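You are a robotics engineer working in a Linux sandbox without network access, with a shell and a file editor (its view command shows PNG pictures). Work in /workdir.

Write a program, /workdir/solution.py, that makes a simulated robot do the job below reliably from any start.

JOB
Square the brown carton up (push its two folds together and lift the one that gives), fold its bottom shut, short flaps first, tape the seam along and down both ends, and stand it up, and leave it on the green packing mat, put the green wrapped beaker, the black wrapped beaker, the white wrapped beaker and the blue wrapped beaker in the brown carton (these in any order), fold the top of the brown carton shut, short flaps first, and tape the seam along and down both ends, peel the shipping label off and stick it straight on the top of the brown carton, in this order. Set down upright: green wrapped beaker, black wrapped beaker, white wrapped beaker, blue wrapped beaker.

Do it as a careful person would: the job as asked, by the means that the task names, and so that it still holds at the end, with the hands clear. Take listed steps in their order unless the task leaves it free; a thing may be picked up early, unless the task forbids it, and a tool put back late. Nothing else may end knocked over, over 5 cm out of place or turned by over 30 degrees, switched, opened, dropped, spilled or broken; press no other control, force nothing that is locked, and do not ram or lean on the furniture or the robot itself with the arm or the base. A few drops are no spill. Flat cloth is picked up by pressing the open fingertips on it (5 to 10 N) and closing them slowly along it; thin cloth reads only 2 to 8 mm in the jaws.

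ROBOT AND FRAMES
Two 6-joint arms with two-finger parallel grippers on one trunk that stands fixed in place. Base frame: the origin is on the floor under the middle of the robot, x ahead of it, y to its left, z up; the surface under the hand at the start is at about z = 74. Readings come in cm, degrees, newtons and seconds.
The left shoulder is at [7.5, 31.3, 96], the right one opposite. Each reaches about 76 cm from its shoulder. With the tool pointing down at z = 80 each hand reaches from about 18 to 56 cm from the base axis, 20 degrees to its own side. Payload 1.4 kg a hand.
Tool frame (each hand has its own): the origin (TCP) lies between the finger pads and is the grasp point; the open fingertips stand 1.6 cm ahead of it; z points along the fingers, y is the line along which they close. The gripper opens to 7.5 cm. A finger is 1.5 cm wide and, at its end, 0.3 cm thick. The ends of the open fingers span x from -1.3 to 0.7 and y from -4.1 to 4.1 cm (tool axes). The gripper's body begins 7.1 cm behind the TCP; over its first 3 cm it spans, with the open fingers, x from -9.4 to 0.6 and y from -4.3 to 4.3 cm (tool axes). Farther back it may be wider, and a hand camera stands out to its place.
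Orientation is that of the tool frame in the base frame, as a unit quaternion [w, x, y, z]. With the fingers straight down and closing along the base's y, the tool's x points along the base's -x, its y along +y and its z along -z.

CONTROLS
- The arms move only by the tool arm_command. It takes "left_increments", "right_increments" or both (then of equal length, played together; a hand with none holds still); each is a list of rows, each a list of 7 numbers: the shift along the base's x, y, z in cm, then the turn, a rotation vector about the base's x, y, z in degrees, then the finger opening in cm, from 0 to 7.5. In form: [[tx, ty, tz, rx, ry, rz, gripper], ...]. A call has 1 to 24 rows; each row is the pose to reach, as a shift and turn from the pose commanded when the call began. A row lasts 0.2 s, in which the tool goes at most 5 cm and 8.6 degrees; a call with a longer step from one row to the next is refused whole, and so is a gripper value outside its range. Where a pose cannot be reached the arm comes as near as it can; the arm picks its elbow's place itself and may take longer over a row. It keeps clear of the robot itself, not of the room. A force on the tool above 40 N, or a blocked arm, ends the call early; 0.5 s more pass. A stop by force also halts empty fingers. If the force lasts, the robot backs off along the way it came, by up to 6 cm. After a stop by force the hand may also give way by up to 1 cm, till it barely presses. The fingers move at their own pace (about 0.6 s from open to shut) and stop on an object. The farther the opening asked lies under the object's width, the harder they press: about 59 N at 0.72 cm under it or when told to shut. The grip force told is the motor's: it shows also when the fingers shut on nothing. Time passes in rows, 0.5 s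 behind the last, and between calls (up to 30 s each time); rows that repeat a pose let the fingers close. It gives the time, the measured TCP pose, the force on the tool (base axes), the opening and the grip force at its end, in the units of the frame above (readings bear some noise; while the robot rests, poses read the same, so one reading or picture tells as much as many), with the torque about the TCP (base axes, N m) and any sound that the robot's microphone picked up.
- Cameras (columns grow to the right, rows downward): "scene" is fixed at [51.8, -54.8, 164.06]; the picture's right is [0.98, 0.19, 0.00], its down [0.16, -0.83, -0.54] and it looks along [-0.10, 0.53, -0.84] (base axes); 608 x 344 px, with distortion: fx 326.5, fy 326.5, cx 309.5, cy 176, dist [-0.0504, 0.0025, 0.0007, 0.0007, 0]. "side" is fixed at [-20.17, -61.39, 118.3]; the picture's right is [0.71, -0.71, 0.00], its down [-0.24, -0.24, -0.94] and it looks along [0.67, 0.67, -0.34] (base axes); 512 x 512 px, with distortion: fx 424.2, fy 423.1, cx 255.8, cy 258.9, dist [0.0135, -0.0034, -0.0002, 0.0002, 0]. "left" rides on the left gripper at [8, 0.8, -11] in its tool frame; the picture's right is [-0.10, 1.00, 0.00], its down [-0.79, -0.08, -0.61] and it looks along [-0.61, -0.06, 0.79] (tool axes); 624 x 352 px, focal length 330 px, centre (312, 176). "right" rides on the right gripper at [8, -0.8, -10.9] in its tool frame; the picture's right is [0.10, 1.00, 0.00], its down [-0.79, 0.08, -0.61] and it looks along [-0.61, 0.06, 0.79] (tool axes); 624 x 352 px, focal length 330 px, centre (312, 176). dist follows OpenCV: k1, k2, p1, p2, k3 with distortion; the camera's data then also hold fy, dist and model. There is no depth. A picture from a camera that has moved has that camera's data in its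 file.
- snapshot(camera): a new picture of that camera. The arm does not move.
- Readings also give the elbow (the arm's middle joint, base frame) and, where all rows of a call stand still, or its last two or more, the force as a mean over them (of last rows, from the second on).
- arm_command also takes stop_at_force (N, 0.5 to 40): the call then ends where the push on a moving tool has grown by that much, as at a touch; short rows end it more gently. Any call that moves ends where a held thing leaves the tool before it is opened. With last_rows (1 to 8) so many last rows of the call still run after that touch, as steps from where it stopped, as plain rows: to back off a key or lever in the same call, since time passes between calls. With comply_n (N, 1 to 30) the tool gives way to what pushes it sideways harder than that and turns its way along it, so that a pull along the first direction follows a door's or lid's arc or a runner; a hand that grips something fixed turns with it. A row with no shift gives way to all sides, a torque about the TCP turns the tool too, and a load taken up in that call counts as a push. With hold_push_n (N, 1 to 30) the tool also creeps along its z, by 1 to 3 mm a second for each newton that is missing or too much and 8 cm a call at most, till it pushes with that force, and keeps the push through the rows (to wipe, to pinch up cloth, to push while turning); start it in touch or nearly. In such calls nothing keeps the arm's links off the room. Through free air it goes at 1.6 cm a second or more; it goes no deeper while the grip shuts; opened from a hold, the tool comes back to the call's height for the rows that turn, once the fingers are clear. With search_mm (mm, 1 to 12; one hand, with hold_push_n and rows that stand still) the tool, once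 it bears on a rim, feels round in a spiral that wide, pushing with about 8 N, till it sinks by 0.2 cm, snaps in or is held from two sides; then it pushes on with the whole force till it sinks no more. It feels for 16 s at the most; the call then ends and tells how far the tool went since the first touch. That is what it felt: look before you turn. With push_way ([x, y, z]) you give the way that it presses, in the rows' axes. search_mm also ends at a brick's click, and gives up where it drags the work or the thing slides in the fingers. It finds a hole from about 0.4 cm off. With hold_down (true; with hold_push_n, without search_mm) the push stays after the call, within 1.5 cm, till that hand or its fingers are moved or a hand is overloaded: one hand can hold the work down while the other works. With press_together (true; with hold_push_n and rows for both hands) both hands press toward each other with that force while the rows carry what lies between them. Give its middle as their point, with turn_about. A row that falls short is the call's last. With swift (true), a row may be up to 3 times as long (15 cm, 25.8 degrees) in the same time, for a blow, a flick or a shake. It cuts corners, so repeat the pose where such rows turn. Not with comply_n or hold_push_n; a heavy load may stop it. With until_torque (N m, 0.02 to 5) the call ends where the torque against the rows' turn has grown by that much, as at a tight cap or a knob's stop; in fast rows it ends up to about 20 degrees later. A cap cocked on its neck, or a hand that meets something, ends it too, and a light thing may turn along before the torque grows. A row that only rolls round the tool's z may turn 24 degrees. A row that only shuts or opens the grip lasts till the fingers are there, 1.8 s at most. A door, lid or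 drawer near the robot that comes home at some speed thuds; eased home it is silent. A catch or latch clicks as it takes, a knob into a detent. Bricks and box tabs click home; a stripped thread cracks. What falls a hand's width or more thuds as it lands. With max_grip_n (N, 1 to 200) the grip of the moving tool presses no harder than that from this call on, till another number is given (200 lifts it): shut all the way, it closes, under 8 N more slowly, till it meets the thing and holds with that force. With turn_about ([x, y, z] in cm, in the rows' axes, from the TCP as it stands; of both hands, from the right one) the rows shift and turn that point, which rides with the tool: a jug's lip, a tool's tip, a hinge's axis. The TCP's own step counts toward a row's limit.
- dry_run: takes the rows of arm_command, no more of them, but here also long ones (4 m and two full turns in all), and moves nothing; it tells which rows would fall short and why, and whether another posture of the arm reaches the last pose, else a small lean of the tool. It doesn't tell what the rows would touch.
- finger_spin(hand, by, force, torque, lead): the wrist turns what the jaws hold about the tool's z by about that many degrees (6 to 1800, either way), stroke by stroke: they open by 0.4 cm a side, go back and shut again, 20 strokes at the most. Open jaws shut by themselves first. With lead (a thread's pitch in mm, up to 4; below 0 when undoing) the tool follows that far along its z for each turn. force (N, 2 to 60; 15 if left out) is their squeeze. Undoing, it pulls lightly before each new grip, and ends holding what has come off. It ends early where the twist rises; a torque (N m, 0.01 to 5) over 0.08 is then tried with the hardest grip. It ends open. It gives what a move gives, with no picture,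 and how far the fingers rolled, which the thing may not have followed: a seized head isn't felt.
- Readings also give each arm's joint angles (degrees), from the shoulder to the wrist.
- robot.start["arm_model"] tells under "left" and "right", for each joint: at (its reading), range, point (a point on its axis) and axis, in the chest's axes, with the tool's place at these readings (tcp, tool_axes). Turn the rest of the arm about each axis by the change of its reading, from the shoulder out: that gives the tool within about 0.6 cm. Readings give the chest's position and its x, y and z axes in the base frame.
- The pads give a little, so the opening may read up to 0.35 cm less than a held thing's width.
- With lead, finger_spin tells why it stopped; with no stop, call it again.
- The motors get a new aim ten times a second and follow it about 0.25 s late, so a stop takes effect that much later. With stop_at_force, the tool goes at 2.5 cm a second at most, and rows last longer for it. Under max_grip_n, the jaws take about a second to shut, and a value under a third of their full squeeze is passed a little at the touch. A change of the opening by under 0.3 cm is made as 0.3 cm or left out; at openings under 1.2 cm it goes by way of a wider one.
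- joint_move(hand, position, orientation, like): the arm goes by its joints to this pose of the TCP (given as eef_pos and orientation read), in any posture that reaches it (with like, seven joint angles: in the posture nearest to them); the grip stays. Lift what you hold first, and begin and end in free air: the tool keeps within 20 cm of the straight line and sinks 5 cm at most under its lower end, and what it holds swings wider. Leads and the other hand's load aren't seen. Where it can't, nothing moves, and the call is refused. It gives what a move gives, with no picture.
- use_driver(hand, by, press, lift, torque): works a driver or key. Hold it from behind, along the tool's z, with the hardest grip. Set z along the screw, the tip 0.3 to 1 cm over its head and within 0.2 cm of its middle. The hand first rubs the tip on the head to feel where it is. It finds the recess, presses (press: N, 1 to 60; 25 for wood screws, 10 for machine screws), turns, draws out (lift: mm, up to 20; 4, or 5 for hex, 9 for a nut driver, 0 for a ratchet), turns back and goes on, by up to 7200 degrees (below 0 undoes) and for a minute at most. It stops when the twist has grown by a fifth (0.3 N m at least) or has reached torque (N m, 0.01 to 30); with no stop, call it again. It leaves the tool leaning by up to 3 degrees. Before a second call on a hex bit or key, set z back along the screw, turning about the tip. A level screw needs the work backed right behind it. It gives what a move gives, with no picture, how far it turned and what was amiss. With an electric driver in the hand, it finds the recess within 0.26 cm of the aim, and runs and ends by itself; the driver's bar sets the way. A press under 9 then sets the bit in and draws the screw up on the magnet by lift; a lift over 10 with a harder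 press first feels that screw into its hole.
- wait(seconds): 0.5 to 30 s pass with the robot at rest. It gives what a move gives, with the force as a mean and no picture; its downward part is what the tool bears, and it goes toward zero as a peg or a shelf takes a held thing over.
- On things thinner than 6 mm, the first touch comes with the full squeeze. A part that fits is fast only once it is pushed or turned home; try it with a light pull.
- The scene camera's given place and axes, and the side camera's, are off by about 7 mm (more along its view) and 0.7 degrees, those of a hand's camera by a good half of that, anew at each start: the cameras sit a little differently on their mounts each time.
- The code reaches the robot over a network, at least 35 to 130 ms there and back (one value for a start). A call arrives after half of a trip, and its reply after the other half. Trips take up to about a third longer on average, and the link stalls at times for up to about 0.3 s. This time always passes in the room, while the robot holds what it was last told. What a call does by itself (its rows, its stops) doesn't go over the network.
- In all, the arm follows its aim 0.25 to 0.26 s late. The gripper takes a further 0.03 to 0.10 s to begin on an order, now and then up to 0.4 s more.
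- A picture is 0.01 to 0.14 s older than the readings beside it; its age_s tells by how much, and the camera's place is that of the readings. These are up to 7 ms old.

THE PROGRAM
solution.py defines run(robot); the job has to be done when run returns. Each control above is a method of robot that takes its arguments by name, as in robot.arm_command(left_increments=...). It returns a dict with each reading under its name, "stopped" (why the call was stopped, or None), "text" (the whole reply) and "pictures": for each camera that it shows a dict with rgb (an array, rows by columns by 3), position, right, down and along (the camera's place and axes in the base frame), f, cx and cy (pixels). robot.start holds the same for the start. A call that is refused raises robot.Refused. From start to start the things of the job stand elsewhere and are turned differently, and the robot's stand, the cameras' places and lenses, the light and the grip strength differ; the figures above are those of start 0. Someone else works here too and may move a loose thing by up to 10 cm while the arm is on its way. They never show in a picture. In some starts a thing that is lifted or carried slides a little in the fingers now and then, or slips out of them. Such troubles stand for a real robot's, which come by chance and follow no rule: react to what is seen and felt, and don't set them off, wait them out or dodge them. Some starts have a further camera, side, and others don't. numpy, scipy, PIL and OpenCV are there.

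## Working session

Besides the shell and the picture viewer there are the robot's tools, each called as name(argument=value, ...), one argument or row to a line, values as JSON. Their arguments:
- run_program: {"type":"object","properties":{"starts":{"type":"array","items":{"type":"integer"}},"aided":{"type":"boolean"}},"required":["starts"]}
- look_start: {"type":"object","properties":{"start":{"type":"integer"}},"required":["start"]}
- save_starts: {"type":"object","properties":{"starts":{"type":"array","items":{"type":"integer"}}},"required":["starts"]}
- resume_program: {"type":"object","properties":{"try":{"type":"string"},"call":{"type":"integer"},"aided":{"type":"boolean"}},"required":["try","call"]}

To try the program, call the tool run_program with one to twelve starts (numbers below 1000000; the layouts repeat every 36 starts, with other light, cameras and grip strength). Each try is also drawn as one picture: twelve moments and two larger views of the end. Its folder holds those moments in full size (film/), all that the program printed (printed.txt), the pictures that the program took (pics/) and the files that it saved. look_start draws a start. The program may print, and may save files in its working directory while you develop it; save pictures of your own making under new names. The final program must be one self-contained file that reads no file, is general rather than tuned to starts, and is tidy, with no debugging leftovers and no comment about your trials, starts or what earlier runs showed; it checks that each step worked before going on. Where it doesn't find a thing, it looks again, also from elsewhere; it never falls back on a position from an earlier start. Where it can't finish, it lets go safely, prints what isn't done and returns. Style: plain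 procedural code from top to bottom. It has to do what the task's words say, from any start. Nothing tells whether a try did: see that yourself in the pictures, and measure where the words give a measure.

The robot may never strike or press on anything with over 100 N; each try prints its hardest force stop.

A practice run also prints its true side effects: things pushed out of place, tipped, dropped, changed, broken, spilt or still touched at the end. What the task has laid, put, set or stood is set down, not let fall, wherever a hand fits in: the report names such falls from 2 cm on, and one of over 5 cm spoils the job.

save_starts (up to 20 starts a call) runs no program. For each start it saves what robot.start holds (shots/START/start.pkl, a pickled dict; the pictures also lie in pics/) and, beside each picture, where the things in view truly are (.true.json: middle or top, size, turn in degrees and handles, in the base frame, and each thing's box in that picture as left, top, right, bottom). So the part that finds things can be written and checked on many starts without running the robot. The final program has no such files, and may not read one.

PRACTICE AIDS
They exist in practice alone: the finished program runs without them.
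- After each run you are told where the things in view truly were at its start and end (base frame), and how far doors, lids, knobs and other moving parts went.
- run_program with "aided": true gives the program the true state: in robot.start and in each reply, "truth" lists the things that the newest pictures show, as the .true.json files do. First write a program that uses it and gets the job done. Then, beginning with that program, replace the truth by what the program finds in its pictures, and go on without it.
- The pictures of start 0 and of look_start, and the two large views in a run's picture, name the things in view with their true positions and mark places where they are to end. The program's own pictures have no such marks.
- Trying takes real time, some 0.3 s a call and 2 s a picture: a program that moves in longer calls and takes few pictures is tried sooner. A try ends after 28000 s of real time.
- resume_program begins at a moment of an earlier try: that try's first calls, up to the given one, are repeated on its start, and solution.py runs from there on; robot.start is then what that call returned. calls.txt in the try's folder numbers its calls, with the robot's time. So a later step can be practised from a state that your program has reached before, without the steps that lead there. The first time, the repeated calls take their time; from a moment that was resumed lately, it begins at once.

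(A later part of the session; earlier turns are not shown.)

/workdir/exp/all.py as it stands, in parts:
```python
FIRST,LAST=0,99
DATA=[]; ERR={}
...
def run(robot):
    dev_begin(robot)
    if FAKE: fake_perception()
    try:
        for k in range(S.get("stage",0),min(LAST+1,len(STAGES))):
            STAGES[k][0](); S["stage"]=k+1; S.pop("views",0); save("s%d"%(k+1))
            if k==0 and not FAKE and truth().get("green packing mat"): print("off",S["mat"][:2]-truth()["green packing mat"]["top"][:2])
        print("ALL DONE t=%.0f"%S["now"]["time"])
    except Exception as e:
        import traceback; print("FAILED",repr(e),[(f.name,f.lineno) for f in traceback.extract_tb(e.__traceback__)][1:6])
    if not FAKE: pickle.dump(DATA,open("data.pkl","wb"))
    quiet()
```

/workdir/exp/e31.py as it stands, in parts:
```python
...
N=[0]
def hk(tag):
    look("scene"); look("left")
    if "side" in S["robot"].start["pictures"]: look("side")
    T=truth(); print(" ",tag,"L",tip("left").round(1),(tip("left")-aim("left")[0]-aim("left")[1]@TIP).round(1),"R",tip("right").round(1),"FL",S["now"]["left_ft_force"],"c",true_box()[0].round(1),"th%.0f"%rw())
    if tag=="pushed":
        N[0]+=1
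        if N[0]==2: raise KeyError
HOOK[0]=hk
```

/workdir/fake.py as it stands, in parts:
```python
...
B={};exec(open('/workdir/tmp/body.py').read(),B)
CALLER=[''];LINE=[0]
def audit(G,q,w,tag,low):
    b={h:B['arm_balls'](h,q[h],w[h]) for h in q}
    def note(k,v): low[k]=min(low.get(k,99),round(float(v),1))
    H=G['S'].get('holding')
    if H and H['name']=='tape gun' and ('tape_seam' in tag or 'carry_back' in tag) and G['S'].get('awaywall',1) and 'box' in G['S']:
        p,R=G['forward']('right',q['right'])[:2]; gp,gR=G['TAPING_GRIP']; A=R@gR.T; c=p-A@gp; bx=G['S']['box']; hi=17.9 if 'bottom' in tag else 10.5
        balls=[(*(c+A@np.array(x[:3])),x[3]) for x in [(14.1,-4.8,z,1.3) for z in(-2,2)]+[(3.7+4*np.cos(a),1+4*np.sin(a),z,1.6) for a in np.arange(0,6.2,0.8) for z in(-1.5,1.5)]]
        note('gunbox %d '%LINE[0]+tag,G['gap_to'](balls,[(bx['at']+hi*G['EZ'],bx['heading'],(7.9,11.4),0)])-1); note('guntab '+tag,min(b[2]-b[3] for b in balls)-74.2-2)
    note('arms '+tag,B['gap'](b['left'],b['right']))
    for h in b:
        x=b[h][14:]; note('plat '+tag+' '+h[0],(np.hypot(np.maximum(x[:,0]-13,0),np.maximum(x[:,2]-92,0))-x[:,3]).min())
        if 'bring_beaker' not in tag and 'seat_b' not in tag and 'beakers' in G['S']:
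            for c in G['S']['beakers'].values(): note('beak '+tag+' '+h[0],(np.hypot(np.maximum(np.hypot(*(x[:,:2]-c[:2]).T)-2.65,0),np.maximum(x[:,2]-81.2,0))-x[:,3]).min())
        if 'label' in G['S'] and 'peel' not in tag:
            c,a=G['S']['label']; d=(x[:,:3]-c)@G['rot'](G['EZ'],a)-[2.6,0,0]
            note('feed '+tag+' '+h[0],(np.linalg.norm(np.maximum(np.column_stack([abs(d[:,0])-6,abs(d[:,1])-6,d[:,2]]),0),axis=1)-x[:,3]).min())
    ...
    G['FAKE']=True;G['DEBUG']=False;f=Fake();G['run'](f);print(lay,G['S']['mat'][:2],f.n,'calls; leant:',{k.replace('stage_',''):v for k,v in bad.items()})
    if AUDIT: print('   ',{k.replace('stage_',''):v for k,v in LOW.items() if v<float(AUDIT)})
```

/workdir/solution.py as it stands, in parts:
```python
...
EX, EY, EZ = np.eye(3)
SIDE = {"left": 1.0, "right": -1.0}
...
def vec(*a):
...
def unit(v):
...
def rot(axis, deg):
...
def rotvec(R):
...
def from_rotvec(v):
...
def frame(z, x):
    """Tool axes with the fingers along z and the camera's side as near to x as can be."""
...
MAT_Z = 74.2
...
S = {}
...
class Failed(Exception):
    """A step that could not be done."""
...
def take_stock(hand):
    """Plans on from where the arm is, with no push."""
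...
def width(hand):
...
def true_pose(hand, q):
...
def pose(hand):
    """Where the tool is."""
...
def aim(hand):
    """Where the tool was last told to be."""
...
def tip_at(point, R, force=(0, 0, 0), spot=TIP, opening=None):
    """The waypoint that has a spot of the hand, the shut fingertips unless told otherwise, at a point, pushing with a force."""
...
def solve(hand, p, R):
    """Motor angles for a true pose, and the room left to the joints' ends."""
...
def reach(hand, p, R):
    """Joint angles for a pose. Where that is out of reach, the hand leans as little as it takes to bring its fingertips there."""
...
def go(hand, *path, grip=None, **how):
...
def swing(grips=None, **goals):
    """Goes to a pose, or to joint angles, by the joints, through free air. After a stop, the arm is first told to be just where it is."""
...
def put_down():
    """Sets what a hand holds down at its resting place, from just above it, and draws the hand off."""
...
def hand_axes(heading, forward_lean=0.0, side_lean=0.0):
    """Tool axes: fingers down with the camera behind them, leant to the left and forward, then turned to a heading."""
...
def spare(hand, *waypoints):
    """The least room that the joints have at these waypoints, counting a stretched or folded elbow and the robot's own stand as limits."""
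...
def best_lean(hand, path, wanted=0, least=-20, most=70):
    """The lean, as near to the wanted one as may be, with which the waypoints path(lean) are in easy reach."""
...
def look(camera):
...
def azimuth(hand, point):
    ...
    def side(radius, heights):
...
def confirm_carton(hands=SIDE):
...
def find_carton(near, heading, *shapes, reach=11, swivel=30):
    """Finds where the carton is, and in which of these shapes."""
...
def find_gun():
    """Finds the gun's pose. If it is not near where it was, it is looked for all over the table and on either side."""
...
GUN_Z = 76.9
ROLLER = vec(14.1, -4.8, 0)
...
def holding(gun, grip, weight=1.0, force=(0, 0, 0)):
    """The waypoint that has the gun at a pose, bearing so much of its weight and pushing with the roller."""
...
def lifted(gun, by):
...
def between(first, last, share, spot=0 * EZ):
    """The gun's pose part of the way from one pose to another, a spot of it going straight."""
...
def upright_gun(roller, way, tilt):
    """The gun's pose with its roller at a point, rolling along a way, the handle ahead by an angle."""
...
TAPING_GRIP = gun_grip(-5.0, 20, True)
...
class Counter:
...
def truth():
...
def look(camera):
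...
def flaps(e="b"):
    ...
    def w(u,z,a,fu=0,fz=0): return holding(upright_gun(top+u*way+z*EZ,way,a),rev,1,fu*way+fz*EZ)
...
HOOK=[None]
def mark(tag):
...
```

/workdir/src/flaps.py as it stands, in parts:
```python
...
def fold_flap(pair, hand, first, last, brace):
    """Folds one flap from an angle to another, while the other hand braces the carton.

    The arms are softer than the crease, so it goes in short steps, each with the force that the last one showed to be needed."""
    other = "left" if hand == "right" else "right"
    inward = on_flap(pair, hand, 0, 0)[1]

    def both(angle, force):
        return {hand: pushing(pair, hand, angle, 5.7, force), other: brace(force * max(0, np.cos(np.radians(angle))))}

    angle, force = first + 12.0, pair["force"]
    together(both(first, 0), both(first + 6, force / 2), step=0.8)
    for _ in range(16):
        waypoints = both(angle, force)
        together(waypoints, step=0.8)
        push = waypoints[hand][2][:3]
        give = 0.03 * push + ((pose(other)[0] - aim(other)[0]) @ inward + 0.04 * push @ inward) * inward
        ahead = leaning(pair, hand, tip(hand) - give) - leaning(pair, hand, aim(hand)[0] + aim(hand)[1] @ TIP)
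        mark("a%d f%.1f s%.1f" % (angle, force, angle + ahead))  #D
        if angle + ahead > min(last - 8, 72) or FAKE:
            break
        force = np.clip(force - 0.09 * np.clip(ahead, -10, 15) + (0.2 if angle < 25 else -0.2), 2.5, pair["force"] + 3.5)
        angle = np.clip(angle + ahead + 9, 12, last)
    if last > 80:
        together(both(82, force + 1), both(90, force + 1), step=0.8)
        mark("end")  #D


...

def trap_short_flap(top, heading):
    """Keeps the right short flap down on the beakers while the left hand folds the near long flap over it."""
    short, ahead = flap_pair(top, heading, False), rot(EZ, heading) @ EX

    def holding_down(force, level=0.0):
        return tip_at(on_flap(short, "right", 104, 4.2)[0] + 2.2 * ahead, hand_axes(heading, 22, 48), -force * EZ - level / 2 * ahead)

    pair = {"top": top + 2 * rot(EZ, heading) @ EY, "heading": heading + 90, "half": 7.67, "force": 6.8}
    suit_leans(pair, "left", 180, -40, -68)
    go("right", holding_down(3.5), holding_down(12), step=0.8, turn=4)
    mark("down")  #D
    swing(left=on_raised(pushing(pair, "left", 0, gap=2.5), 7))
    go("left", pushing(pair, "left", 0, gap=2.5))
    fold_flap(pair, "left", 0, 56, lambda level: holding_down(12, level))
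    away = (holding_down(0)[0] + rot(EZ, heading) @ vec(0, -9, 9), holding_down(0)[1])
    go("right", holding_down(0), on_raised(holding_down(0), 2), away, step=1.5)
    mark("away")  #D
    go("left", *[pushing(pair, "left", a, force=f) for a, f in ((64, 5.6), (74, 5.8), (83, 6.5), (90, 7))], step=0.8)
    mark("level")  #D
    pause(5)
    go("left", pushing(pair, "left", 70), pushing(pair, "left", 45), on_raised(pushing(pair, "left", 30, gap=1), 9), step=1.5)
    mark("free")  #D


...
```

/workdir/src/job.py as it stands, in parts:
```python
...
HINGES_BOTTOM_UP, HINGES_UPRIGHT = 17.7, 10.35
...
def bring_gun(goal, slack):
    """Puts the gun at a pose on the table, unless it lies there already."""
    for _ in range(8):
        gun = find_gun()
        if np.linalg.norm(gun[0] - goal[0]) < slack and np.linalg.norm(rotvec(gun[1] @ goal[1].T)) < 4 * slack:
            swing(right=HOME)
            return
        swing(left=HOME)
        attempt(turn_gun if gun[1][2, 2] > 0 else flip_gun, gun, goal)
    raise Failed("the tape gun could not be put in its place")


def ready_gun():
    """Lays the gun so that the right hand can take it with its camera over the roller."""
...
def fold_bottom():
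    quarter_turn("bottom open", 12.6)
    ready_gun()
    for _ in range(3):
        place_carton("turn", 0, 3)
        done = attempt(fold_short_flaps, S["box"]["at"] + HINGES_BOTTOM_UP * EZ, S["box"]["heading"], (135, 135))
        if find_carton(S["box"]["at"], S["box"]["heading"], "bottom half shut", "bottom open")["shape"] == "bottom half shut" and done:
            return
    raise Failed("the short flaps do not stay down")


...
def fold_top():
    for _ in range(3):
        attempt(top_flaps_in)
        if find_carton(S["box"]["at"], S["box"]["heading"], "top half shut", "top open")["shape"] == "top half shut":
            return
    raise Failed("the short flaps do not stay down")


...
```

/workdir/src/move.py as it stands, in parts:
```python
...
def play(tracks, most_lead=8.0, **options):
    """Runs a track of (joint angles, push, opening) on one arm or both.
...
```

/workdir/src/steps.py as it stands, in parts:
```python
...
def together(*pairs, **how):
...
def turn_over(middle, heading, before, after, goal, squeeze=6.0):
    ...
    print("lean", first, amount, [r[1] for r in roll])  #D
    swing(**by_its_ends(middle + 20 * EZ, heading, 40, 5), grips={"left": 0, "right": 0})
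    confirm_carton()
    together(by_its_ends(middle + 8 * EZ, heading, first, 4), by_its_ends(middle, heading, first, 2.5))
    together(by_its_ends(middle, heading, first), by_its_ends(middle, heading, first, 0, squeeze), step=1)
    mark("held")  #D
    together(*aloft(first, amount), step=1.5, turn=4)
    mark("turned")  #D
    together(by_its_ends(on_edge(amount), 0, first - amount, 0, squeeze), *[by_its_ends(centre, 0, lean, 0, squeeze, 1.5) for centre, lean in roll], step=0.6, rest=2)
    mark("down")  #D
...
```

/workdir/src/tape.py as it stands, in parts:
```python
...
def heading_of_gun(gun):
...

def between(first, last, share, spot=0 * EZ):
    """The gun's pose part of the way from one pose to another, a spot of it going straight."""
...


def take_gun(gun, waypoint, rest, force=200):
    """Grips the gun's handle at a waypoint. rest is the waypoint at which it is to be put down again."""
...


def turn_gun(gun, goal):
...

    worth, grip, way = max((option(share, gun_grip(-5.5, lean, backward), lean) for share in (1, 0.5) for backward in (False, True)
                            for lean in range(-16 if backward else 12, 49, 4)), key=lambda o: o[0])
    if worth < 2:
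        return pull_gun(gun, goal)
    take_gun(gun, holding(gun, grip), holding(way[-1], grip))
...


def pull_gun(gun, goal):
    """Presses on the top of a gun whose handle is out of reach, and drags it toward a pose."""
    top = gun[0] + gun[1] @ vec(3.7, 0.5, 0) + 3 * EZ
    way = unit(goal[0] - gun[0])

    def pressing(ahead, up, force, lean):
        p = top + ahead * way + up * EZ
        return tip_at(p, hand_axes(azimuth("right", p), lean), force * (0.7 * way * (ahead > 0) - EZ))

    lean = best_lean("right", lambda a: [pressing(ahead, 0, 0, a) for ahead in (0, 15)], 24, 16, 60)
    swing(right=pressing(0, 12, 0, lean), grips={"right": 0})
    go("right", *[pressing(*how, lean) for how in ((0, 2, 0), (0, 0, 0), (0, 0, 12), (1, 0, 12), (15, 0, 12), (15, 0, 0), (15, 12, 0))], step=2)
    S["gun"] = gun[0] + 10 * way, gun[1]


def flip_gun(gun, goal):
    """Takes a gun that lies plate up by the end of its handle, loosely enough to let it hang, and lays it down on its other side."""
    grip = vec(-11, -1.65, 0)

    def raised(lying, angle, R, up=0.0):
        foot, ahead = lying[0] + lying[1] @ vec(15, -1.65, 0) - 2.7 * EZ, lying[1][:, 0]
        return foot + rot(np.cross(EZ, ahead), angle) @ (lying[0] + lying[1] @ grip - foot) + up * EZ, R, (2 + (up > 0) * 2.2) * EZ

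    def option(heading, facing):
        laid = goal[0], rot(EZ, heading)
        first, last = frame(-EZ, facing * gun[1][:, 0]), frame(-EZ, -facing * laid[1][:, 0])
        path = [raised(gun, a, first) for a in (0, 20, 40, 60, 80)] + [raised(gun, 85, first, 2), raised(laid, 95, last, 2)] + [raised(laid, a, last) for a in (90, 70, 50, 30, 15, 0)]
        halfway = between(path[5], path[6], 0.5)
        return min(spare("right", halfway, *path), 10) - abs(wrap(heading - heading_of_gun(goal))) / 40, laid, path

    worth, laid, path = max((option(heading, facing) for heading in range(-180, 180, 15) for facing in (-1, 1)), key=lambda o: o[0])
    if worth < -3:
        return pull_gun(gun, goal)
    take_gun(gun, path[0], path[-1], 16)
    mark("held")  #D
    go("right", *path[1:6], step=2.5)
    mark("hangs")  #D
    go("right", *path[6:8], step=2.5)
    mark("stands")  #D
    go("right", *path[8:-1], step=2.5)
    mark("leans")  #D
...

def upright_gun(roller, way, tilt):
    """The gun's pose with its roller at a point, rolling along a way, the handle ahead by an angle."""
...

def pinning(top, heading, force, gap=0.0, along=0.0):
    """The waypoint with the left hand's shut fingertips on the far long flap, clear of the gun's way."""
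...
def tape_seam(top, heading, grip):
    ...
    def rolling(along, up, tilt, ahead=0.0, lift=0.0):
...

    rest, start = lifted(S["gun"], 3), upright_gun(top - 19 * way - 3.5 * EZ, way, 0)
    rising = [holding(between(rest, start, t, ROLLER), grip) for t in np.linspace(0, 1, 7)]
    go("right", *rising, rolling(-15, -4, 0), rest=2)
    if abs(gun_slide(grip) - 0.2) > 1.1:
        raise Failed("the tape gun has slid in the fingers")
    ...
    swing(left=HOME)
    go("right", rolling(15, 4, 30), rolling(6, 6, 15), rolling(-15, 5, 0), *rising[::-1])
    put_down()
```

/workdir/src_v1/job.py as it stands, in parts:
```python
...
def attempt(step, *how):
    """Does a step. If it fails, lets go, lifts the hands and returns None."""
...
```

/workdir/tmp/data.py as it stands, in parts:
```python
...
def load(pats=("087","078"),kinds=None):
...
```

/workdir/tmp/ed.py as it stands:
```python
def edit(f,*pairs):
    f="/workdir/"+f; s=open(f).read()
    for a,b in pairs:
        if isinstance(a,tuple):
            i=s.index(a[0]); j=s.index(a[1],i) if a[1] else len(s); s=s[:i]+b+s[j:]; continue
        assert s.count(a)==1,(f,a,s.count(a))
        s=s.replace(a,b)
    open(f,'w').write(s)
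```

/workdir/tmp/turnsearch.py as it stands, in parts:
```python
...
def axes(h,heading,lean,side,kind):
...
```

```bash
cd /workdir && cat > tmp/g2.py <<'EOF'
G={};exec(open('/workdir/solution.py').read(),G);globals().update(G)
S.update(offset={h:np.zeros(6) for h in SIDE},shift={h:np.zeros(3) for h in SIDE})
for wx,wy in((43,-9),(46,-9),(46,-13),(43,-18),(46,-18),(48,-20)):
  for hh in (17.87,10.5):
    grip=vec(43,wy-39,GUN_Z); axes=rot(EZ,azimuth("right",grip)+81); gun=(grip-axes@TAPING_GRIP[0],axes)
    top=vec(wx,wy,MAT_Z+hh); way=rot(EZ,48)@EY
    rest,start=lifted(gun,3),upright_gun(top-19*way-3.5*EZ,way,0)
    W=[holding(between(rest,start,t,ROLLER),TAPING_GRIP) for t in np.linspace(0,1,7)]+[holding(upright_gun(top+a*way+z*EZ,way,0),TAPING_GRIP) for a,z in((-15,-4),(-15,5))]
    print(wx,wy,hh,[round(solve('right',*w[:2])[1]) for w in W],[round(solve('right',*w[:2])[0][2]) for w in W], solve('right',*W[3][:2])[0].round(), solve('right',*W[6][:2])[0].round())
EOF
python3 tmp/g2.py
```

```text
43 -9 17.87 [33, 51, 50, 44, 41, 44, 39, 42, 38] [94, 85, 76, 69, 67, 70, 77, 89, 63] [-27.  44.  69.  27.  59.  33.] [ -6.  23.  77.  20.  41. -25.]
43 -9 10.5 [33, 52, 52, 48, 49, 45, 39, 42, 42] [94, 86, 78, 74, 75, 82, 91, 102, 85] [-27.  46.  74.  20.  59.  33.] [ -6.  25.  91.   4.  41. -25.]
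46 -9 17.87 [33, 50, 47, 37, 32, 34, 39, 42, 25] [94, 84, 72, 63, 58, 59, 65, 79, 50] [-26.  48.  63.  29.  59.  34.] [ -5.  31.  65.  24.  41. -25.]
46 -9 10.5 [33, 51, 49, 42, 41, 45, 39, 42, 42] [94, 84, 75, 68, 67, 72, 81, 93, 75] [-26.  50.  68.  22.  59.  34.] [ -5.  32.  81.   7.  41. -25.]
46 -13 17.87 [32, 48, 40, 30, 25, 28, 35, 37, 20] [88, 77, 66, 55, 51, 53, 61, 77, 46] [-31.  53.  55.  32.  57.  32.] [-10.  33.  61.  29.  37. -29.]
46 -13 10.5 [32, 50, 42, 35, 35, 41, 35, 37, 37] [88, 78, 68, 61, 60, 67, 78, 91, 73] [-31.  54.  61.  25.  57.  32.] [-10.  33.  78.  12.  37. -29.]
43 -18 17.87 [32, 4, -27, -61, -18, 24, 30, 31, 25] [77, 95, 99, 92, 79, 70, 65, 81, 51] [ -25.   22.   92.   82.   43. -179.] [-17.  30.  65.  35.  32. -36.]
43 -18 10.5 [32, 4, -27, -61, -18, 24, 30, 31, 31] [77, 96, 102, 98, 89, 84, 82, 95, 77] [ -25.   24.   98.   74.   43. -179.] [-17.  30.  82.  18.  32. -36.]
46 -18 17.87 [32, 3, -28, -60, -16, 24, 26, 32, 7] [77, 93, 97, 89, 73, 62, 52, 71, 33] [ -24.   25.   89.   82.   43. -178.] [-16.  38.  52.  38.  32. -35.]
46 -18 10.5 [32, 3, -28, -60, -16, 24, 30, 32, 32] [77, 94, 100, 94, 83, 77, 71, 86, 66] [ -24.   27.   94.   75.   43. -178.] [-16.  37.  71.  21.  32. -35.]
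48 -20 17.87 [31, 3, -29, -60, -18, 21, 4, 31, -22] [72, 89, 92, 82, 63, 46, 30, 60, 14] [ -26.   29.   82.   86.   43. -178.] [-17.  50.  30.  50.  31. -37.]
48 -20 10.5 [31, 3, -29, -60, -18, 24, 29, 31, 29] [72, 90, 95, 88, 74, 65, 58, 77, 54] [ -26.   31.   88.   78.   43. -178.] [-17.  44.  58.  28.  31. -37.]
```

```bash
cd /workdir && cat > tmp/e1.py <<'EOF'
exec(open('tmp/ed.py').read())
edit('src/tape.py',(('def between','def take_gun'),'''def between(first, last, share):
    """The pose part of the way from one pose to another."""
    return first[0] + share * (last[0] - first[0]), from_rotvec(share * rotvec(last[1] @ first[1].T)) @ first[1]


'''),(('    rest, start = lifted','    go("right", *rising'),'''    rising = raising(lifted(S["gun"], 3), upright_gun(top - 19 * way - 3.5 * EZ, way, 0), grip)
'''),('def pinning','''def raising(lying, upright, grip):
    """The waypoints that stand the gun up: the joints turn it evenly, while the roller keeps low and goes straight."""
    ends = [np.append(reach("right", *holding(gun, grip)[:2]), gun[0] + gun[1] @ ROLLER) for gun in (lying, upright)]
    turns = [(true_pose("right", part[:6])[1] @ grip[1].T, part[6:]) for part in np.linspace(*ends, 8)]
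    return [holding((roller - axes @ ROLLER, axes), grip) for axes, roller in turns]


def pinning'''))
edit('src/steps.py',('0, squeeze, 1.5) for centre','0, squeeze, 0.5) for centre'))
edit('src/flaps.py',('def trap_short_flap','''def spread_long_flaps(top, heading):
    """Bends both long flaps a little outward, since a short flap jams on a long one that leans in."""
    def inside(hand, out, up=0.0, force=0.0):
        way = -SIDE[hand] * rot(EZ, heading) @ EX
        return tip_at(top + out * way + (6 + up) * EZ, hand_axes(heading, 24, -SIDE[hand] * 30), force * way)

    def both(*how):
        return {h: inside(h, *how) for h in SIDE}

    swing(**both(5, 7), grips={"left": 0, "right": 0})
    confirm_carton()
    together(both(5), both(6.5), both(8.5, 0, 3.5), step=1, rest=10)
    mark("spread")  #D
    together(both(6.5), both(5), both(5, 7), step=1.5)


def trap_short_flap'''),
('''    for _ in range(16):
        waypoints''','''    for count in range(16):
        waypoints'''),
('''            break
        force = np.clip(force - 0.09''','''            break
        if count > 7 and angle + ahead < 12:
            raise Failed("a flap does not give")
        force = np.clip(force - 0.09'''))
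edit('src/job.py',('''        if find_carton(S["box"]["at"], S["box"]["heading"], "top half shut", "top open")["shape"] == "top half shut":
            return
''','''        if find_carton(S["box"]["at"], S["box"]["heading"], "top half shut", "top open")["shape"] == "top half shut":
            return
        attempt(spread_long_flaps, S["box"]["at"] + HINGES_UPRIGHT * EZ, S["box"]["heading"])
'''),('''["shape"] == "bottom half shut" and done:
            return
''','''["shape"] == "bottom half shut" and done:
            return
        attempt(spread_long_flaps, S["box"]["at"] + HINGES_BOTTOM_UP * EZ, S["box"]["heading"])
'''))
s=open('fake.py').read().replace("note('gunbox %d '%LINE[0]+tag,","note(('gunbox ' if 'rising' in SRC[LINE[0]-1] else 'x ')+tag,").replace("CALLER=['']","SRC=open('/workdir/solution.py').read().split('\\n');CALLER=['']").replace("if v<float(AUDIT)","if v<float(AUDIT) and not k.startswith('x ') and 'put_down' not in k")
open('fake.py','w').write(s)
s=open('exp/all.py').read().replace('FIRST,LAST=0,99','FIRST,LAST=0,-1').replace('''        print("ALL DONE t=''','''        trial()
        print("ALL DONE t=''')
s+='''
def hk(tag):
    if tag[0]=="a" and tag[1].isdigit(): return
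    look("scene"); look("right"); g=truth().get("red tape gun",{})
    print(" ",tag,pose("right")[0].round(1),(pose("right")[0]-aim("right")[0]).round(1),"w%.1f"%width("right"),g.get("centre"),g.get("tilt"),flaps("t") if tag=="spread" else "")
def trial():
    for h in SIDE: take_stock(h)
    S["unsure"]=set(SIDE); HOOK[0]=hk
    if S["stage"]==6: fold_top()
    else: ready_gun()
'''
open('exp/e33.py','w').write(s)
EOF
python3 tmp/e1.py && python3 mk.py exp/all.py && AUDIT=1.2 python3 fake.py 15 11 | sed 's/seal.hold_and_tape.//g' | cut -c1-1500; ls runs/089_start6/*.pkl; python3 mk.py exp/e33.py 093_start8 s3
```

```text
15 [ 37.5 -15. ] 390 calls; leant: {'look_round/fb/inspect l': 10, 'look_round/fc/inspect r': 12, 'tape_bottom/seal/place_carton/shift_carton r': 14, 'tape_bottom/seal/fold_long_flaps l': 12, 'tape_bottom/tape_seam r': 6, 'stand_up/place_carton/shift_carton r': 14, 'fill/seat_beaker r': 12, 'tape_top/seal/place_carton/shift_carton r': 11, 'tape_top/seal/fold_long_flaps l': 9, 'tidy_up/place_carton/shift_carton r': 10}
    {'feed square_up/push_folds l': 0.5, 'guntab tape_bottom/tape_seam': 0.7, 'guntab tape_top/tape_seam': 0.3}
11 [ 52.5 -25. ] 367 calls; leant: {'look_round/fb/inspect l': 10, 'tape_bottom/seal/place_carton/shift_carton r': 12, 'tape_bottom/seal/fold_long_flaps l': 9, 'tape_bottom/hold_long_flaps l': 12, 'tape_bottom/tape_seam r': 18, 'tape_bottom/tape_seam l': 7, 'stand_up/place_carton/shift_carton r': 12, 'fill/seat_beaker r': 11, 'fill/move_beaker/bring_beaker l': 10, 'tape_top/seal/place_carton/shift_carton r': 9, 'tape_top/seal/fold_long_flaps l': 7, 'tape_top/tape_seam r': 17, 'tidy_up/place_carton/shift_carton r': 8}
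    {'gunbox tape_bottom/tape_seam': 1.1, 'guntab tape_bottom/tape_seam': 0.9, 'feed fill/move_beaker/bring_beaker l': 0.9, 'guntab tape_top/tape_seam': -1.1}
runs/089_start6/data.pkl
runs/089_start6/log.pkl
runs/089_start6/state_s1.pkl
runs/089_start6/state_s2.pkl
runs/089_start6/state_s3.pkl
runs/089_start6/state_s4.pkl
runs/089_start6/state_s5.pkl
runs/089_start6/state_s6.pkl
runs/089_start6/state_s7.pkl
resume 093_start8 call 217
```

```bash
cd /workdir && cat > tmp/g2.py <<'EOF'
G={};exec(open('/workdir/solution.py').read(),G);globals().update(G)
S.update(offset={h:np.zeros(6) for h in SIDE},shift={h:np.zeros(3) for h in SIDE})
for gx,back,dz in((43,19,3.5),(41,18,3.5),(41,17,3.5)):
 for wx,wy in((43,-9),(46,-13),(46,-18),(48,-20)):
  for hh in (17.87,10.5):
    grip=vec(gx,wy-39,GUN_Z); axes=rot(EZ,azimuth("right",grip)+81); gun=(grip-axes@TAPING_GRIP[0],axes)
    top=vec(wx,wy,MAT_Z+hh); way=rot(EZ,48)@EY
    W=raising(lifted(gun,3),upright_gun(top-back*way-dz*EZ,way,0),TAPING_GRIP)
    print(gx,back,wx,wy,hh,[round(solve('right',*w[:2])[0][2]) for w in W], min(round(solve('right',*w[:2])[1]) for w in W))
EOF
python3 tmp/g2.py
```

```text
43 19 43 -9 17.87 [94, 76, 53, 14, 14, 14, 47, 77] -26
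43 19 43 -9 10.5 [94, 77, 55, 25, 14, 34, 64, 91] -17
43 19 46 -13 17.87 [88, 66, 28, 14, 14, 14, 14, 61] -52
43 19 46 -13 10.5 [88, 67, 32, 14, 14, 14, 41, 78] -44
43 19 46 -18 17.87 [77, 49, 14, 14, 14, 14, 14, 52] -77
43 19 46 -18 10.5 [77, 50, 14, 14, 14, 14, 14, 71] -69
43 19 48 -20 17.87 [72, 38, 14, 14, 14, 14, 14, 37] -92
43 19 48 -20 10.5 [72, 38, 14, 14, 14, 14, 14, 58] -88
41 18 43 -9 17.87 [100, 83, 62, 38, 14, 23, 54, 80] -15
41 18 43 -9 10.5 [100, 83, 64, 44, 33, 46, 69, 94] 7
41 18 46 -13 17.87 [94, 74, 45, 14, 14, 14, 14, 65] -41
41 18 46 -13 10.5 [94, 74, 47, 14, 14, 14, 49, 81] -32
41 18 46 -18 17.87 [84, 59, 14, 14, 14, 14, 14, 57] -65
41 18 46 -18 10.5 [84, 60, 14, 14, 14, 14, 29, 75] -56
41 18 48 -20 17.87 [79, 50, 14, 14, 14, 14, 14, 40] -83
41 18 48 -20 10.5 [79, 51, 14, 14, 14, 14, 14, 63] -75
41 17 43 -9 17.87 [100, 84, 64, 42, 22, 34, 58, 82] -4
41 17 43 -9 10.5 [100, 84, 65, 47, 39, 51, 72, 97] 14
41 17 46 -13 17.87 [94, 74, 48, 14, 14, 14, 30, 69] -36
41 17 46 -13 10.5 [94, 75, 50, 14, 14, 14, 54, 84] -28
41 17 46 -18 17.87 [84, 60, 14, 14, 14, 14, 14, 62] -59
41 17 46 -18 10.5 [84, 61, 14, 14, 14, 14, 39, 79] -51
41 17 48 -20 17.87 [79, 51, 14, 14, 14, 14, 14, 47] -78
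41 17 48 -20 10.5 [79, 52, 14, 14, 14, 14, 14, 68] -70
```

```bash
cd /workdir && cat > tmp/e1.py <<'EOF'
exec(open('tmp/ed.py').read())
edit('src/tape.py',(('def raising','def pinning'),'''def raising(lying, upright):
    """The track that stands the gun up between two waypoints, swinging wide of the carton."""
    ends = [np.append(reach("right", *w[:2]), w[2]) for w in (lying, upright)]
    wide = [-11 * np.sin(np.pi * t) * np.eye(12)[0] for t in np.linspace(0, 1, 7)]
    return [(part[:6], part[6:], 0) for part in np.linspace(*ends, 7) + wide]


'''),(('    rising = raising','    if abs(gun_slide'),'''    clear = holding(lifted(S["gun"], 6), grip)
    rising = raising(clear, rolling(-19, -3, 0))
    go("right", holding(lifted(S["gun"], 2), grip), clear, step=1.5)
    play({"right": rising})
    go("right", rolling(-15, -4, 0), rest=2)
'''),(''' rolling(-15, 5, 0), *rising[::-1])
''',''' rolling(-16, 5, 0), rolling(-19, -3, 0))
    play({"right": rising[::-1]})
    go("right", holding(lifted(S["gun"], 3), grip))
'''))
s=open('fake.py').read().replace("'rising' in SRC[LINE[0]-1]","'play(' in SRC[LINE[0]-1]")
open('fake.py','w').write(s)
EOF
python3 tmp/e1.py && python3 mk.py exp/all.py && AUDIT=3.2 python3 fake.py 15 11 | sed 's/seal.hold_and_tape.//g' | grep -o "'[^']*\(gun\|tape_seam\)[^']*': [-0-9.]*" | tr '\n' ' '; python3 mk.py exp/e33.py 093_start8 s3
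```

```text
'guntab tape_bottom/tape_seam': -1.4 'gunbox tape_bottom/tape_seam': 2.8 'guntab tape_top/tape_seam': -1.4 'feed tape_top/tape_seam l': 2.0 'plat tape_top/tape_seam r': 1.7 'gunbox tape_top/tape_seam': 2.7 'tape_bottom/tape_seam l': 7 'guntab tape_bottom/tape_seam': -1.3 'gunbox tape_bottom/tape_seam': 2.2 'guntab tape_top/tape_seam': -1.3 'plat tape_top/tape_seam r': 3.0 'gunbox tape_top/tape_seam': 1.7 resume 093_start8 call 217
```

resume_program(
  try="093_start8",
  call=292,
  aided=true,
)

```text
start 8: the program ran to its end; ended at 836 s after 61 calls; force stops 0; side effects: none; picture: runs/095_start8/film.png
truly, at the start (base frame, cm): brown carton middle [48.2, -15.0, 74.4], turned -42.0 degrees; green packing mat top [47.5, -15.0, 74.2], turned -90.0 degrees; green wrapped beaker middle [32.7, 10.2, 77.6], turned -57.0 degrees; brown carton inside top [45.2, -18.3, 82.0], turned -42.0 degrees; black wrapped beaker middle [35.6, 19.8, 77.6], turned -54.0 degrees; white wrapped beaker middle [44.7, 16.7, 77.6], turned 94.0 degrees; blue wrapped beaker middle [35.8, 29.5, 77.6], turned 102.0 degrees; shipping label middle [57.6, 24.0, 81.5], turned -96.0 degrees; brown carton left bottom flap middle [39.9, -18.9, 75.0], turned to 0.0 degrees (shut 90.0, open 0.0); brown carton left wall middle [45.6, -12.6, 75.0], turned to 2.0 degrees (shut 90.0, open 0.0); brown carton front bottom flap middle [42.2, -21.5, 74.4], turned to 0.0 degrees (shut 90.0, open 0.0); brown carton left top flap middle [51.3, -6.3, 75.0], turned to 0.0 degrees (shut 90.0, open 0.0); label feeder middle [60.2, 23.7, 77.7], turned -96.0 degrees; brown carton front top flap middle [54.2, -8.4, 74.4], turned to 0.0 degrees (shut 90.0, open 0.0);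 brown carton back bottom flap middle [53.3, -31.6, 75.3], turned to 0.0 degrees (shut 90.0, open 0.0); brown carton back wall middle [59.3, -25.1, 75.3], turned to 178.0 degrees (shut 90.0, open 0.0)
truly, at the end (base frame, cm): brown carton middle [38.4, -14.7, 86.8], turned -39.0 degrees; green wrapped beaker middle [46.5, 25.9, 77.6], turned -26.0 degrees; brown carton inside top [43.2, -8.7, 91.3], turned -39.0 degrees; black wrapped beaker middle [35.6, 19.8, 77.6], turned -54.0 degrees; white wrapped beaker middle [44.7, 16.7, 77.6], turned 94.0 degrees; blue wrapped beaker middle [35.8, 29.5, 77.6], turned 102.0 degrees; shipping label middle [57.6, 24.0, 81.5], turned -96.0 degrees; red tape gun middle [37.6, -42.8, 76.7], turned 145.0 degrees; brown carton right wall middle [52.2, -16.0, 86.8], turned to 87.5 degrees (shut 90.0, open 0.0); brown carton right bottom flap middle [49.3, -13.4, 91.6], turned to 88.8 degrees (shut 90.0, open 0.0); brown carton front bottom flap middle [40.3, -12.3, 94.2], turned to 53.2 degrees (shut 90.0, open 0.0); brown carton right top flap middle [52.1, -16.0, 78.4], turned to 0.6 degrees (shut 90.0, open 0.0); brown carton front top flap middle [38.5, -14.6, 78.0], turned to 1.2 degrees (shut 90.0, open 0.0); brown carton back bottom flap middle [46.6, -5.5, 94.2], turned to 53.2 degrees (shut 90.0, open 0.0); brown carton left bottom flap middle [37.7, -4.4, 91.6], turned to 88.8 degrees (shut 90.0, open 0.0); brown carton back wall middle [48.6, -3.2, 86.8], turned to 92.5 degrees (shut 90.0, open 0.0)
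truly, parts that move: brown carton left bottom flap turns from 90 (shut) to 0 (open) degrees: 0 at the start, 0 to 90.1 on the way, 88.8 at the end; brown carton left wall turns from 90 (shut) to 0 (open) degrees: 2 at the start, 2 to 89.7 on the way, 87.5 at the end; brown carton front bottom flap turns from 90 (shut) to 0 (open) degrees: 0 at the start, 0 to 90.3 on the way, 53.2 at the end; brown carton left top flap turns from 90 (shut) to 0 (open) degrees: 0 at the start, 0 to 0.7 on the way, 0.7 at the end; brown carton front top flap turns from 90 (shut) to 0 (open) degrees: 0 at the start, -2.3 to 3.1 on the way, 1.2 at the end; brown carton back bottom flap turns from 90 (shut) to 0 (open) degrees: 0 at the start, 0 to 90.3 on the way, 53.2 at the end; brown carton back wall turns from 90 (shut) to 0 (open) degrees: 178 at the start, 90.3 to 178 on the way, 92.5 at the end; brown carton right bottom flap turns from 90 (shut) to 0 (open) degrees: 86.7 at the start, 86.6 to 90.1 on the way, 88.8 at the end
```

```bash
cd /workdir && sed 's/  */ /g' runs/095_start8/printed.txt | tail -14 | cut -c1-200; python3 mont.py 4 0.5 $(ls runs/095_start8/pics/*scene.png | tail -12); python3 - <<'EOF'
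import pickle,numpy as np
np.set_printoptions(precision=1,suppress=True,linewidth=200)
for d in pickle.load(open('/workdir/runs/095_start8/data.pkl','rb')): print(d['call'],d['kind'],np.hstack(d['found'][:3]).round(2),d['truth'].get('red tape gun',{}).get('tilt'))
EOF
```

```text
state match [0.0]
 gun q0.69 [67.1 -46.6] h-174 -1
 gun q0.57 [67.1 -46.7] h-174 -1
 gun q0.64 [53.9 -44.4] h-175 -1
 gun q0.52 [39.8 -42.7] h-179 -1
 gun q0.72 [57.6 -44.2] h-182 -1
 gun q0.58 [43.5 -43.1] h173 -1
 gun q0.62 [60.4 -42.6] h157 -1
 gun q0.66 [46.1 -43.3] h151 -1
 gun q0.55 [33.3 -41.1] h151 -1
FAILED Failed('the tape gun could not be put in its place') [('trial', 2248), ('ready_gun', 1909), ('bring_gun', 1902)]
 
221 tape gun [   0.7   67.1  -46.6   76.9 -173.5] None
224 tape gun [   0.6   67.1  -46.7   76.9 -173.6] 176
232 tape gun [   0.6   53.9  -44.4   76.9 -175.3] 180
239 tape gun [   0.5   39.8  -42.7   76.9 -178.9] 180
246 tape gun [   0.7   57.6  -44.2   76.9 -181.7] 180
253 tape gun [  0.6  43.5 -43.1  76.9 173.2] 180
260 tape gun [  0.6  60.4 -42.6  76.9 156.7] 180
267 tape gun [  0.7  46.  -43.3  76.9 151.3] 180
274 tape gun [  0.6  33.3 -41.1  76.9 150.9] 174
```

View /workdir/tmp/m.png

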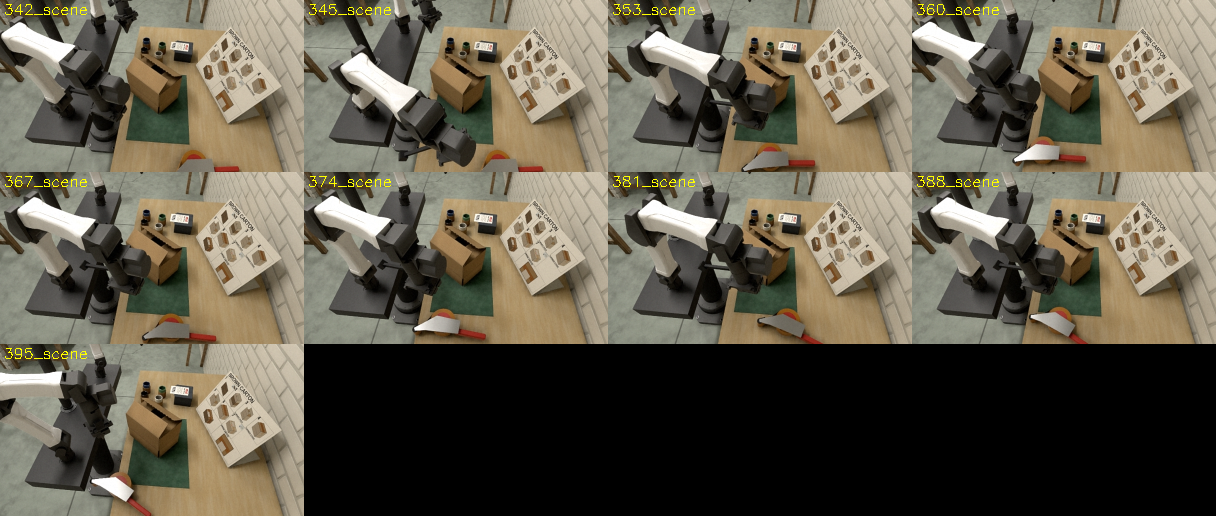

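```bash
cd /workdir && cat > tmp/e1.py <<'EOF'
exec(open('tmp/ed.py').read())
edit('src/tape.py',(('def pull_gun','def upright_gun'),'''def pull_gun(gun, goal):
    """Presses on the top of a gun whose handle is out of reach, and drags it toward a pose."""
    top = gun[0] + gun[1] @ vec(3.7, 0.5, 0) + 3 * EZ
    way, far = unit(goal[0] - gun[0]), min(20, np.linalg.norm(goal[0] - gun[0]))

    def pressing(ahead, up, force, lean):
        p = top + ahead * way + up * EZ
        return tip_at(p, hand_axes(azimuth("right", p), lean), force * (0.5 * way * (ahead > 0) - EZ))

    lean = best_lean("right", lambda a: [pressing(ahead, 0, 0, a) for ahead in (0, far)], 24, 16, 60)
    swing(right=pressing(0, 12, 0, lean), grips={"right": 0})
    go("right", *[pressing(*how, lean) for how in ((0, 2, 0), (0, 0, 0), (0, 0, 12), (1, 0, 12), (far, 0, 12), (far, 0, 0), (far, 12, 0))], step=2)
    S["gun"] = gun[0] + far * way, gun[1]


def flip_gun(gun, goal):
    """Takes a gun that lies plate up by the end of its handle, loosely enough to let it hang, and lays it down on its other side."""
    ahead, hinge, grip = gun[1][:, 0], -gun[1][:, 1], vec(-11, -1.65, 0)
    laid = vec(max(goal[0][0], S["mat"][0]), goal[0][1] - 3, GUN_Z), rot(EZ, heading_of_gun(gun) + 180)
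    if np.linalg.norm(gun[0] - laid[0]) > 6:
        return pull_gun(gun, laid)
    foot = laid[0] + laid[1] @ vec(15, -1.65, -2.7)
    arc = [foot + rot(hinge, -angle) @ (laid[0] + laid[1] @ grip - foot) for angle in (90, 70, 50, 30, 12, 0)]
    places = [*np.linspace(gun[0] + gun[1] @ grip, arc[0] + 2 * EZ, 4), *arc]

    def path(facing, *leans):
        return [(p, rot(hinge, -np.interp(k, (0, 3, 4, 9), np.repeat(leans, (1, 2, 1)))) @ frame(-EZ, facing * ahead), (2 + 2.2 * (k == 3)) * EZ)
                for k, p in enumerate(places)]

    options = [(facing, first, top, last) for facing in (-1, 1) for first in (-20, 0, 25, 50) for top in range(-60, 61, 20) for last in (20, 0, -25, -50)]
    way = path(*max(options, key=lambda how: min(spare("right", *path(*how)), 10) - np.abs(how[1:]).sum() / 50))
    take_gun(gun, way[0], way[-1], 16)
    mark("held")  #D
    go("right", *way[1:4], step=2.5)
    mark("hangs")  #D
    go("right", *way[4:6], step=2.5)
    mark("stands")  #D
    go("right", *way[6:-1], step=2.5)
    mark("leans")  #D
    put_down()
    S["gun"] = laid


'''),('    if worth < 2:\n','    if worth < 2 and np.linalg.norm(gun[0] - goal[0]) > 5:\n'))
EOF
python3 tmp/e1.py && python3 mk.py exp/e33.py 093_start8 s3 && cat > tmp/g2.py <<'EOF'
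G={};exec(open('/workdir/solution.py').read(),G);globals().update(G)
import time
S.update(offset={h:np.zeros(6) for h in SIDE},shift={h:np.zeros(3) for h in SIDE})
W=[]
G.update(take_gun=lambda g,w,*a:W.append(w),go=lambda h,*p,**k:W.extend(p),put_down=lambda:0,mark=lambda t:0,pull_gun=lambda *a:W.append(None))
for mx,wy in((42.5,-9),(52.5,-9),(52.5,-18)):
    S['mat']=vec(mx,0,0); grip=vec(43,wy-39,GUN_Z); axes=rot(EZ,azimuth("right",grip)+81); goal=(grip-axes@TAPING_GRIP[0],axes)
    for fn in (flip_gun,turn_gun):
      out=[];t=time.time()
      for h in range(0,360,30):
        W.clear(); fn((vec(max(mx,goal[0][0]),goal[0][1]-3,GUN_Z),rot(EZ,h)*(vec(1,-1,-1) if fn is flip_gun else 1)),goal); out.append(round(spare("right",*W)) if W[0] else 'pull')
      print(mx,wy,fn.__name__,out,round((time.time()-t)/12,1))
EOF
python3 tmp/g2.py
```

```text
resume 093_start8 call 217
42.5 -9 flip_gun [18, 5, 2, 13, 37, 28, 27, 33, 9, -7, 11, 20] 0.6
42.5 -9 turn_gun [38, 38, 29, 16, 13, 18, 8, 13, 13, 38, 38, 38] 0.1
52.5 -9 flip_gun [-25, -5, -22, 10, -22, -30, -35, -22, -13, -41, -21, -32] 0.5
52.5 -9 turn_gun [38, 36, 18, 5, 'pull', 'pull', 6, 7, 11, 38, 38, 38] 0.1
52.5 -18 flip_gun [-36, -7, -41, -22, -40, -62, -40, -23, -62, -22, -31, -59] 0.5
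52.5 -18 turn_gun [27, 7, 'pull', 'pull', 'pull', 'pull', 'pull', 'pull', 4, 25, 35, 35] 0.1
```

```bash
cd /workdir && cat > tmp/e1.py <<'EOF'
exec(open('tmp/ed.py').read())
edit('src/tape.py',('''    laid = vec(max(goal[0][0], S["mat"][0]), goal[0][1] - 3, GUN_Z), rot(EZ, heading_of_gun(gun) + 180)
    if np.linalg.norm(gun[0] - laid[0]) > 6:''','''    spot = vec(max(S["mat"][0] - 10 + 9 * max(0, ahead[0]), 40 + 5 * ahead[0]), S["box"]["at"][1] - 26 - 8 * abs(ahead[1]), GUN_Z)
    laid = spot, rot(EZ, heading_of_gun(gun) + 180)
    if np.linalg.norm(gun[0] - spot) > 5:'''),('def flip_gun(gun, goal):','def flip_gun(gun):'),('for share in (1, 0.5)','for share in (1, 0.6, 0.3)'))
edit('src/job.py',('''        attempt(turn_gun if gun[1][2, 2] > 0 else flip_gun, gun, goal)
''','''        if gun[1][2, 2] > 0:
            attempt(turn_gun, gun, goal)
        else:
            attempt(flip_gun, gun)
'''),('    for _ in range(8):\n        gun = find_gun()','    for _ in range(10):\n        gun = find_gun()'))
EOF
python3 tmp/e1.py && python3 mk.py exp/e33.py 093_start8 s3 && cat > tmp/g2.py <<'EOF'
G={};exec(open('/workdir/solution.py').read(),G);globals().update(G)
import time
S.update(offset={h:np.zeros(6) for h in SIDE},shift={h:np.zeros(3) for h in SIDE})
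W=[];P=[]
G.update(take_gun=lambda g,w,*a:W.append(w),go=lambda h,*p,**k:W.extend(p),put_down=lambda:0,mark=lambda t:0,pull_gun=lambda g,l:P.append(l[0]))
for mx,wy in((42.5,-9),(52.5,-9),(52.5,-18)):
    S['mat']=vec(mx,0,0); S['box']={'at':vec(43,wy,0)}; out=[]
    for h in range(0,360,30):
        A=rot(EZ,h)*vec(1,-1,-1); flip_gun((vec(90,0,GUN_Z),A)); W.clear(); flip_gun((P[-1],A)); out.append(round(spare("right",*W)))
    print(mx,wy,out)
EOF
python3 tmp/g2.py
```

```text
resume 093_start8 call 217
42.5 -9 [19, 12, 5, 23, 28, 18, 30, 30, 16, 1, 12, 17]
52.5 -9 [2, 11, -1, 21, 19, 14, 14, 13, 12, -1, 14, 4]
52.5 -18 [-22, 8, -2, 12, 33, 32, 38, 32, 2, -3, -3, -22]
```

resume_program(
  try="093_start8",
  call=292,
  aided=true,
)

```text
start 8: the program ran to its end; ended at 836 s after 73 calls; force stops 0; side effects: pc gun on the floor; picture: runs/096_start8/film.png
truly, at the start (base frame, cm): brown carton middle [48.2, -15.0, 74.4], turned -42.0 degrees; green packing mat top [47.5, -15.0, 74.2], turned -90.0 degrees; green wrapped beaker middle [32.7, 10.2, 77.6], turned -57.0 degrees; brown carton inside top [45.2, -18.3, 82.0], turned -42.0 degrees; black wrapped beaker middle [35.6, 19.8, 77.6], turned -54.0 degrees; white wrapped beaker middle [44.7, 16.7, 77.6], turned 94.0 degrees; blue wrapped beaker middle [35.8, 29.5, 77.6], turned 102.0 degrees; shipping label middle [57.6, 24.0, 81.5], turned -96.0 degrees; brown carton left bottom flap middle [39.9, -18.9, 75.0], turned to 0.0 degrees (shut 90.0, open 0.0); brown carton left wall middle [45.6, -12.6, 75.0], turned to 2.0 degrees (shut 90.0, open 0.0); brown carton front bottom flap middle [42.2, -21.5, 74.4], turned to 0.0 degrees (shut 90.0, open 0.0); brown carton left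 top flap middle [51.3, -6.3, 75.0], turned to 0.0 degrees (shut 90.0, open 0.0); label feeder middle [60.2, 23.7, 77.7], turned -96.0 degrees; brown carton front top flap middle [54.2, -8.4, 74.4], turned to 0.0 degrees (shut 90.0, open 0.0); brown carton back bottom flap middle [53.3, -31.6, 75.3], turned to 0.0 degrees (shut 90.0, open 0.0); brown carton back wall middle [59.3, -25.1, 75.3], turned to 178.0 degrees (shut 90.0, open 0.0)
truly, at the end (base frame, cm): brown carton middle [38.4, -14.7, 86.8], turned -39.0 degrees; green wrapped beaker middle [46.5, 25.9, 77.6], turned -26.0 degrees; black wrapped beaker middle [35.6, 19.8, 77.6], turned -54.0 degrees; white wrapped beaker middle [44.7, 16.7, 77.6], turned 94.0 degrees; blue wrapped beaker middle [35.8, 29.5, 77.6], turned 102.0 degrees; shipping label middle [57.6, 24.0, 81.5], turned -96.0 degrees; brown carton front bottom flap middle [40.3, -12.3, 94.2], turned to 53.0 degrees (shut 90.0, open 0.0); brown carton left bottom flap middle [37.6, -4.4, 91.6], turned to 88.8 degrees (shut 90.0, open 0.0); brown carton front top flap middle [38.5, -14.6, 78.0], turned to 1.2 degrees (shut 90.0, open 0.0); brown carton right bottom flap middle [49.3, -13.4, 91.6], turned to 88.8 degrees (shut 90.0, open 0.0); brown carton left wall middle [34.8, -1.9, 86.8], turned to 87.5 degrees (shut 90.0, open 0.0); brown carton back bottom flap middle [46.6, -5.5, 94.2], turned to 53.1 degrees (shut 90.0, open 0.0); brown carton right wall middle [52.2, -15.9, 86.8], turned to 87.5 degrees (shut 90.0, open 0.0); brown carton left top flap middle [34.8, -1.9, 78.4], turned to 0.7 degrees (shut 90.0, open 0.0); brown carton back wall middle [48.5, -3.1, 86.8], turned to 92.5 degrees (shut 90.0, open 0.0); brown carton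 right top flap middle [52.2, -15.9, 78.4], turned to 0.6 degrees (shut 90.0, open 0.0)
truly, parts that move: brown carton left bottom flap turns from 90 (shut) to 0 (open) degrees: 0 at the start, 0 to 88.8 on the way, 88.8 at the end; brown carton left wall turns from 90 (shut) to 0 (open) degrees: 2 at the start, 2 to 87.5 on the way, 87.5 at the end; brown carton front bottom flap turns from 90 (shut) to 0 (open) degrees: 0 at the start, 0 to 53.2 on the way, 53 at the end; brown carton left top flap turns from 90 (shut) to 0 (open) degrees: 0 at the start, 0 to 0.7 on the way, 0.7 at the end; brown carton front top flap turns from 90 (shut) to 0 (open) degrees: 0 at the start, 0 to 1.2 on the way, 1.2 at the end; brown carton back bottom flap turns from 90 (shut) to 0 (open) degrees: 0 at the start, 0 to 53.2 on the way, 53.1 at the end; brown carton back wall turns from 90 (shut) to 0 (open) degrees: 178 at the start, 92.5 to 178 on the way, 92.5 at the end; brown carton right bottom flap turns from 90 (shut) to 0 (open) degrees: 88.8 at the start, 88.8 to 88.8 on the way, 88.8 at the end
```

```bash
cd /workdir && sed 's/  */ /g' runs/096_start8/printed.txt | tail -16 | cut -c1-200; python3 mont.py 4 0.5 $(ls runs/096_start8/pics/*.png | awk -F/ '$4>"352"' | head -16)
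```

```text
 held [ 50.4 -40.4 76.8] [-0.1 -0. -0.1] w2.2 [39.3, -38.8, 76.9] 180 
 hangs [ 55.6 -39.2 102.5] [ 0.3 -0.3 0.3] w2.2 [52.8, -37.7, 90.8] 104 
 stands [ 46.6 -39.3 99.9] [ 0.4 -0.3 0.4] w2.2 [42.5, -37.7, 88.8] 111 
 leans [ 27.9 -39.3 82.1] [ 0.3 -0.2 -0.1] w2.2 [25.1, -37.6, 70.3] 103 
#259:thud gun q0.11 [15.1 -53.2] h29 -1
 gun q0.13 [17.0 -54.1] h31 -1
 gun q0.01 [85.7 -57.0] h-145 -1
 gun q0.20 [22.4 -76.6] h-53 -1
 gun q0.16 [23.0 -52.3] h44 -1
 gun q0.08 [70.3 -80.3] h162 -1
 gun q0.02 [43.2 -25.6] h-45 -1
 gun q0.01 [24.7 7.0] h117 -1
 gun q0.12 [16.8 -52.7] h30 -1
 gun q0.11 [14.7 -53.7] h29 -1
FAILED Failed('the tape gun is not to be seen lying on the table') [('trial', 2250), ('ready_gun', 1911), ('bring_gun', 1895), ('find_gun', 1056)]
 
```

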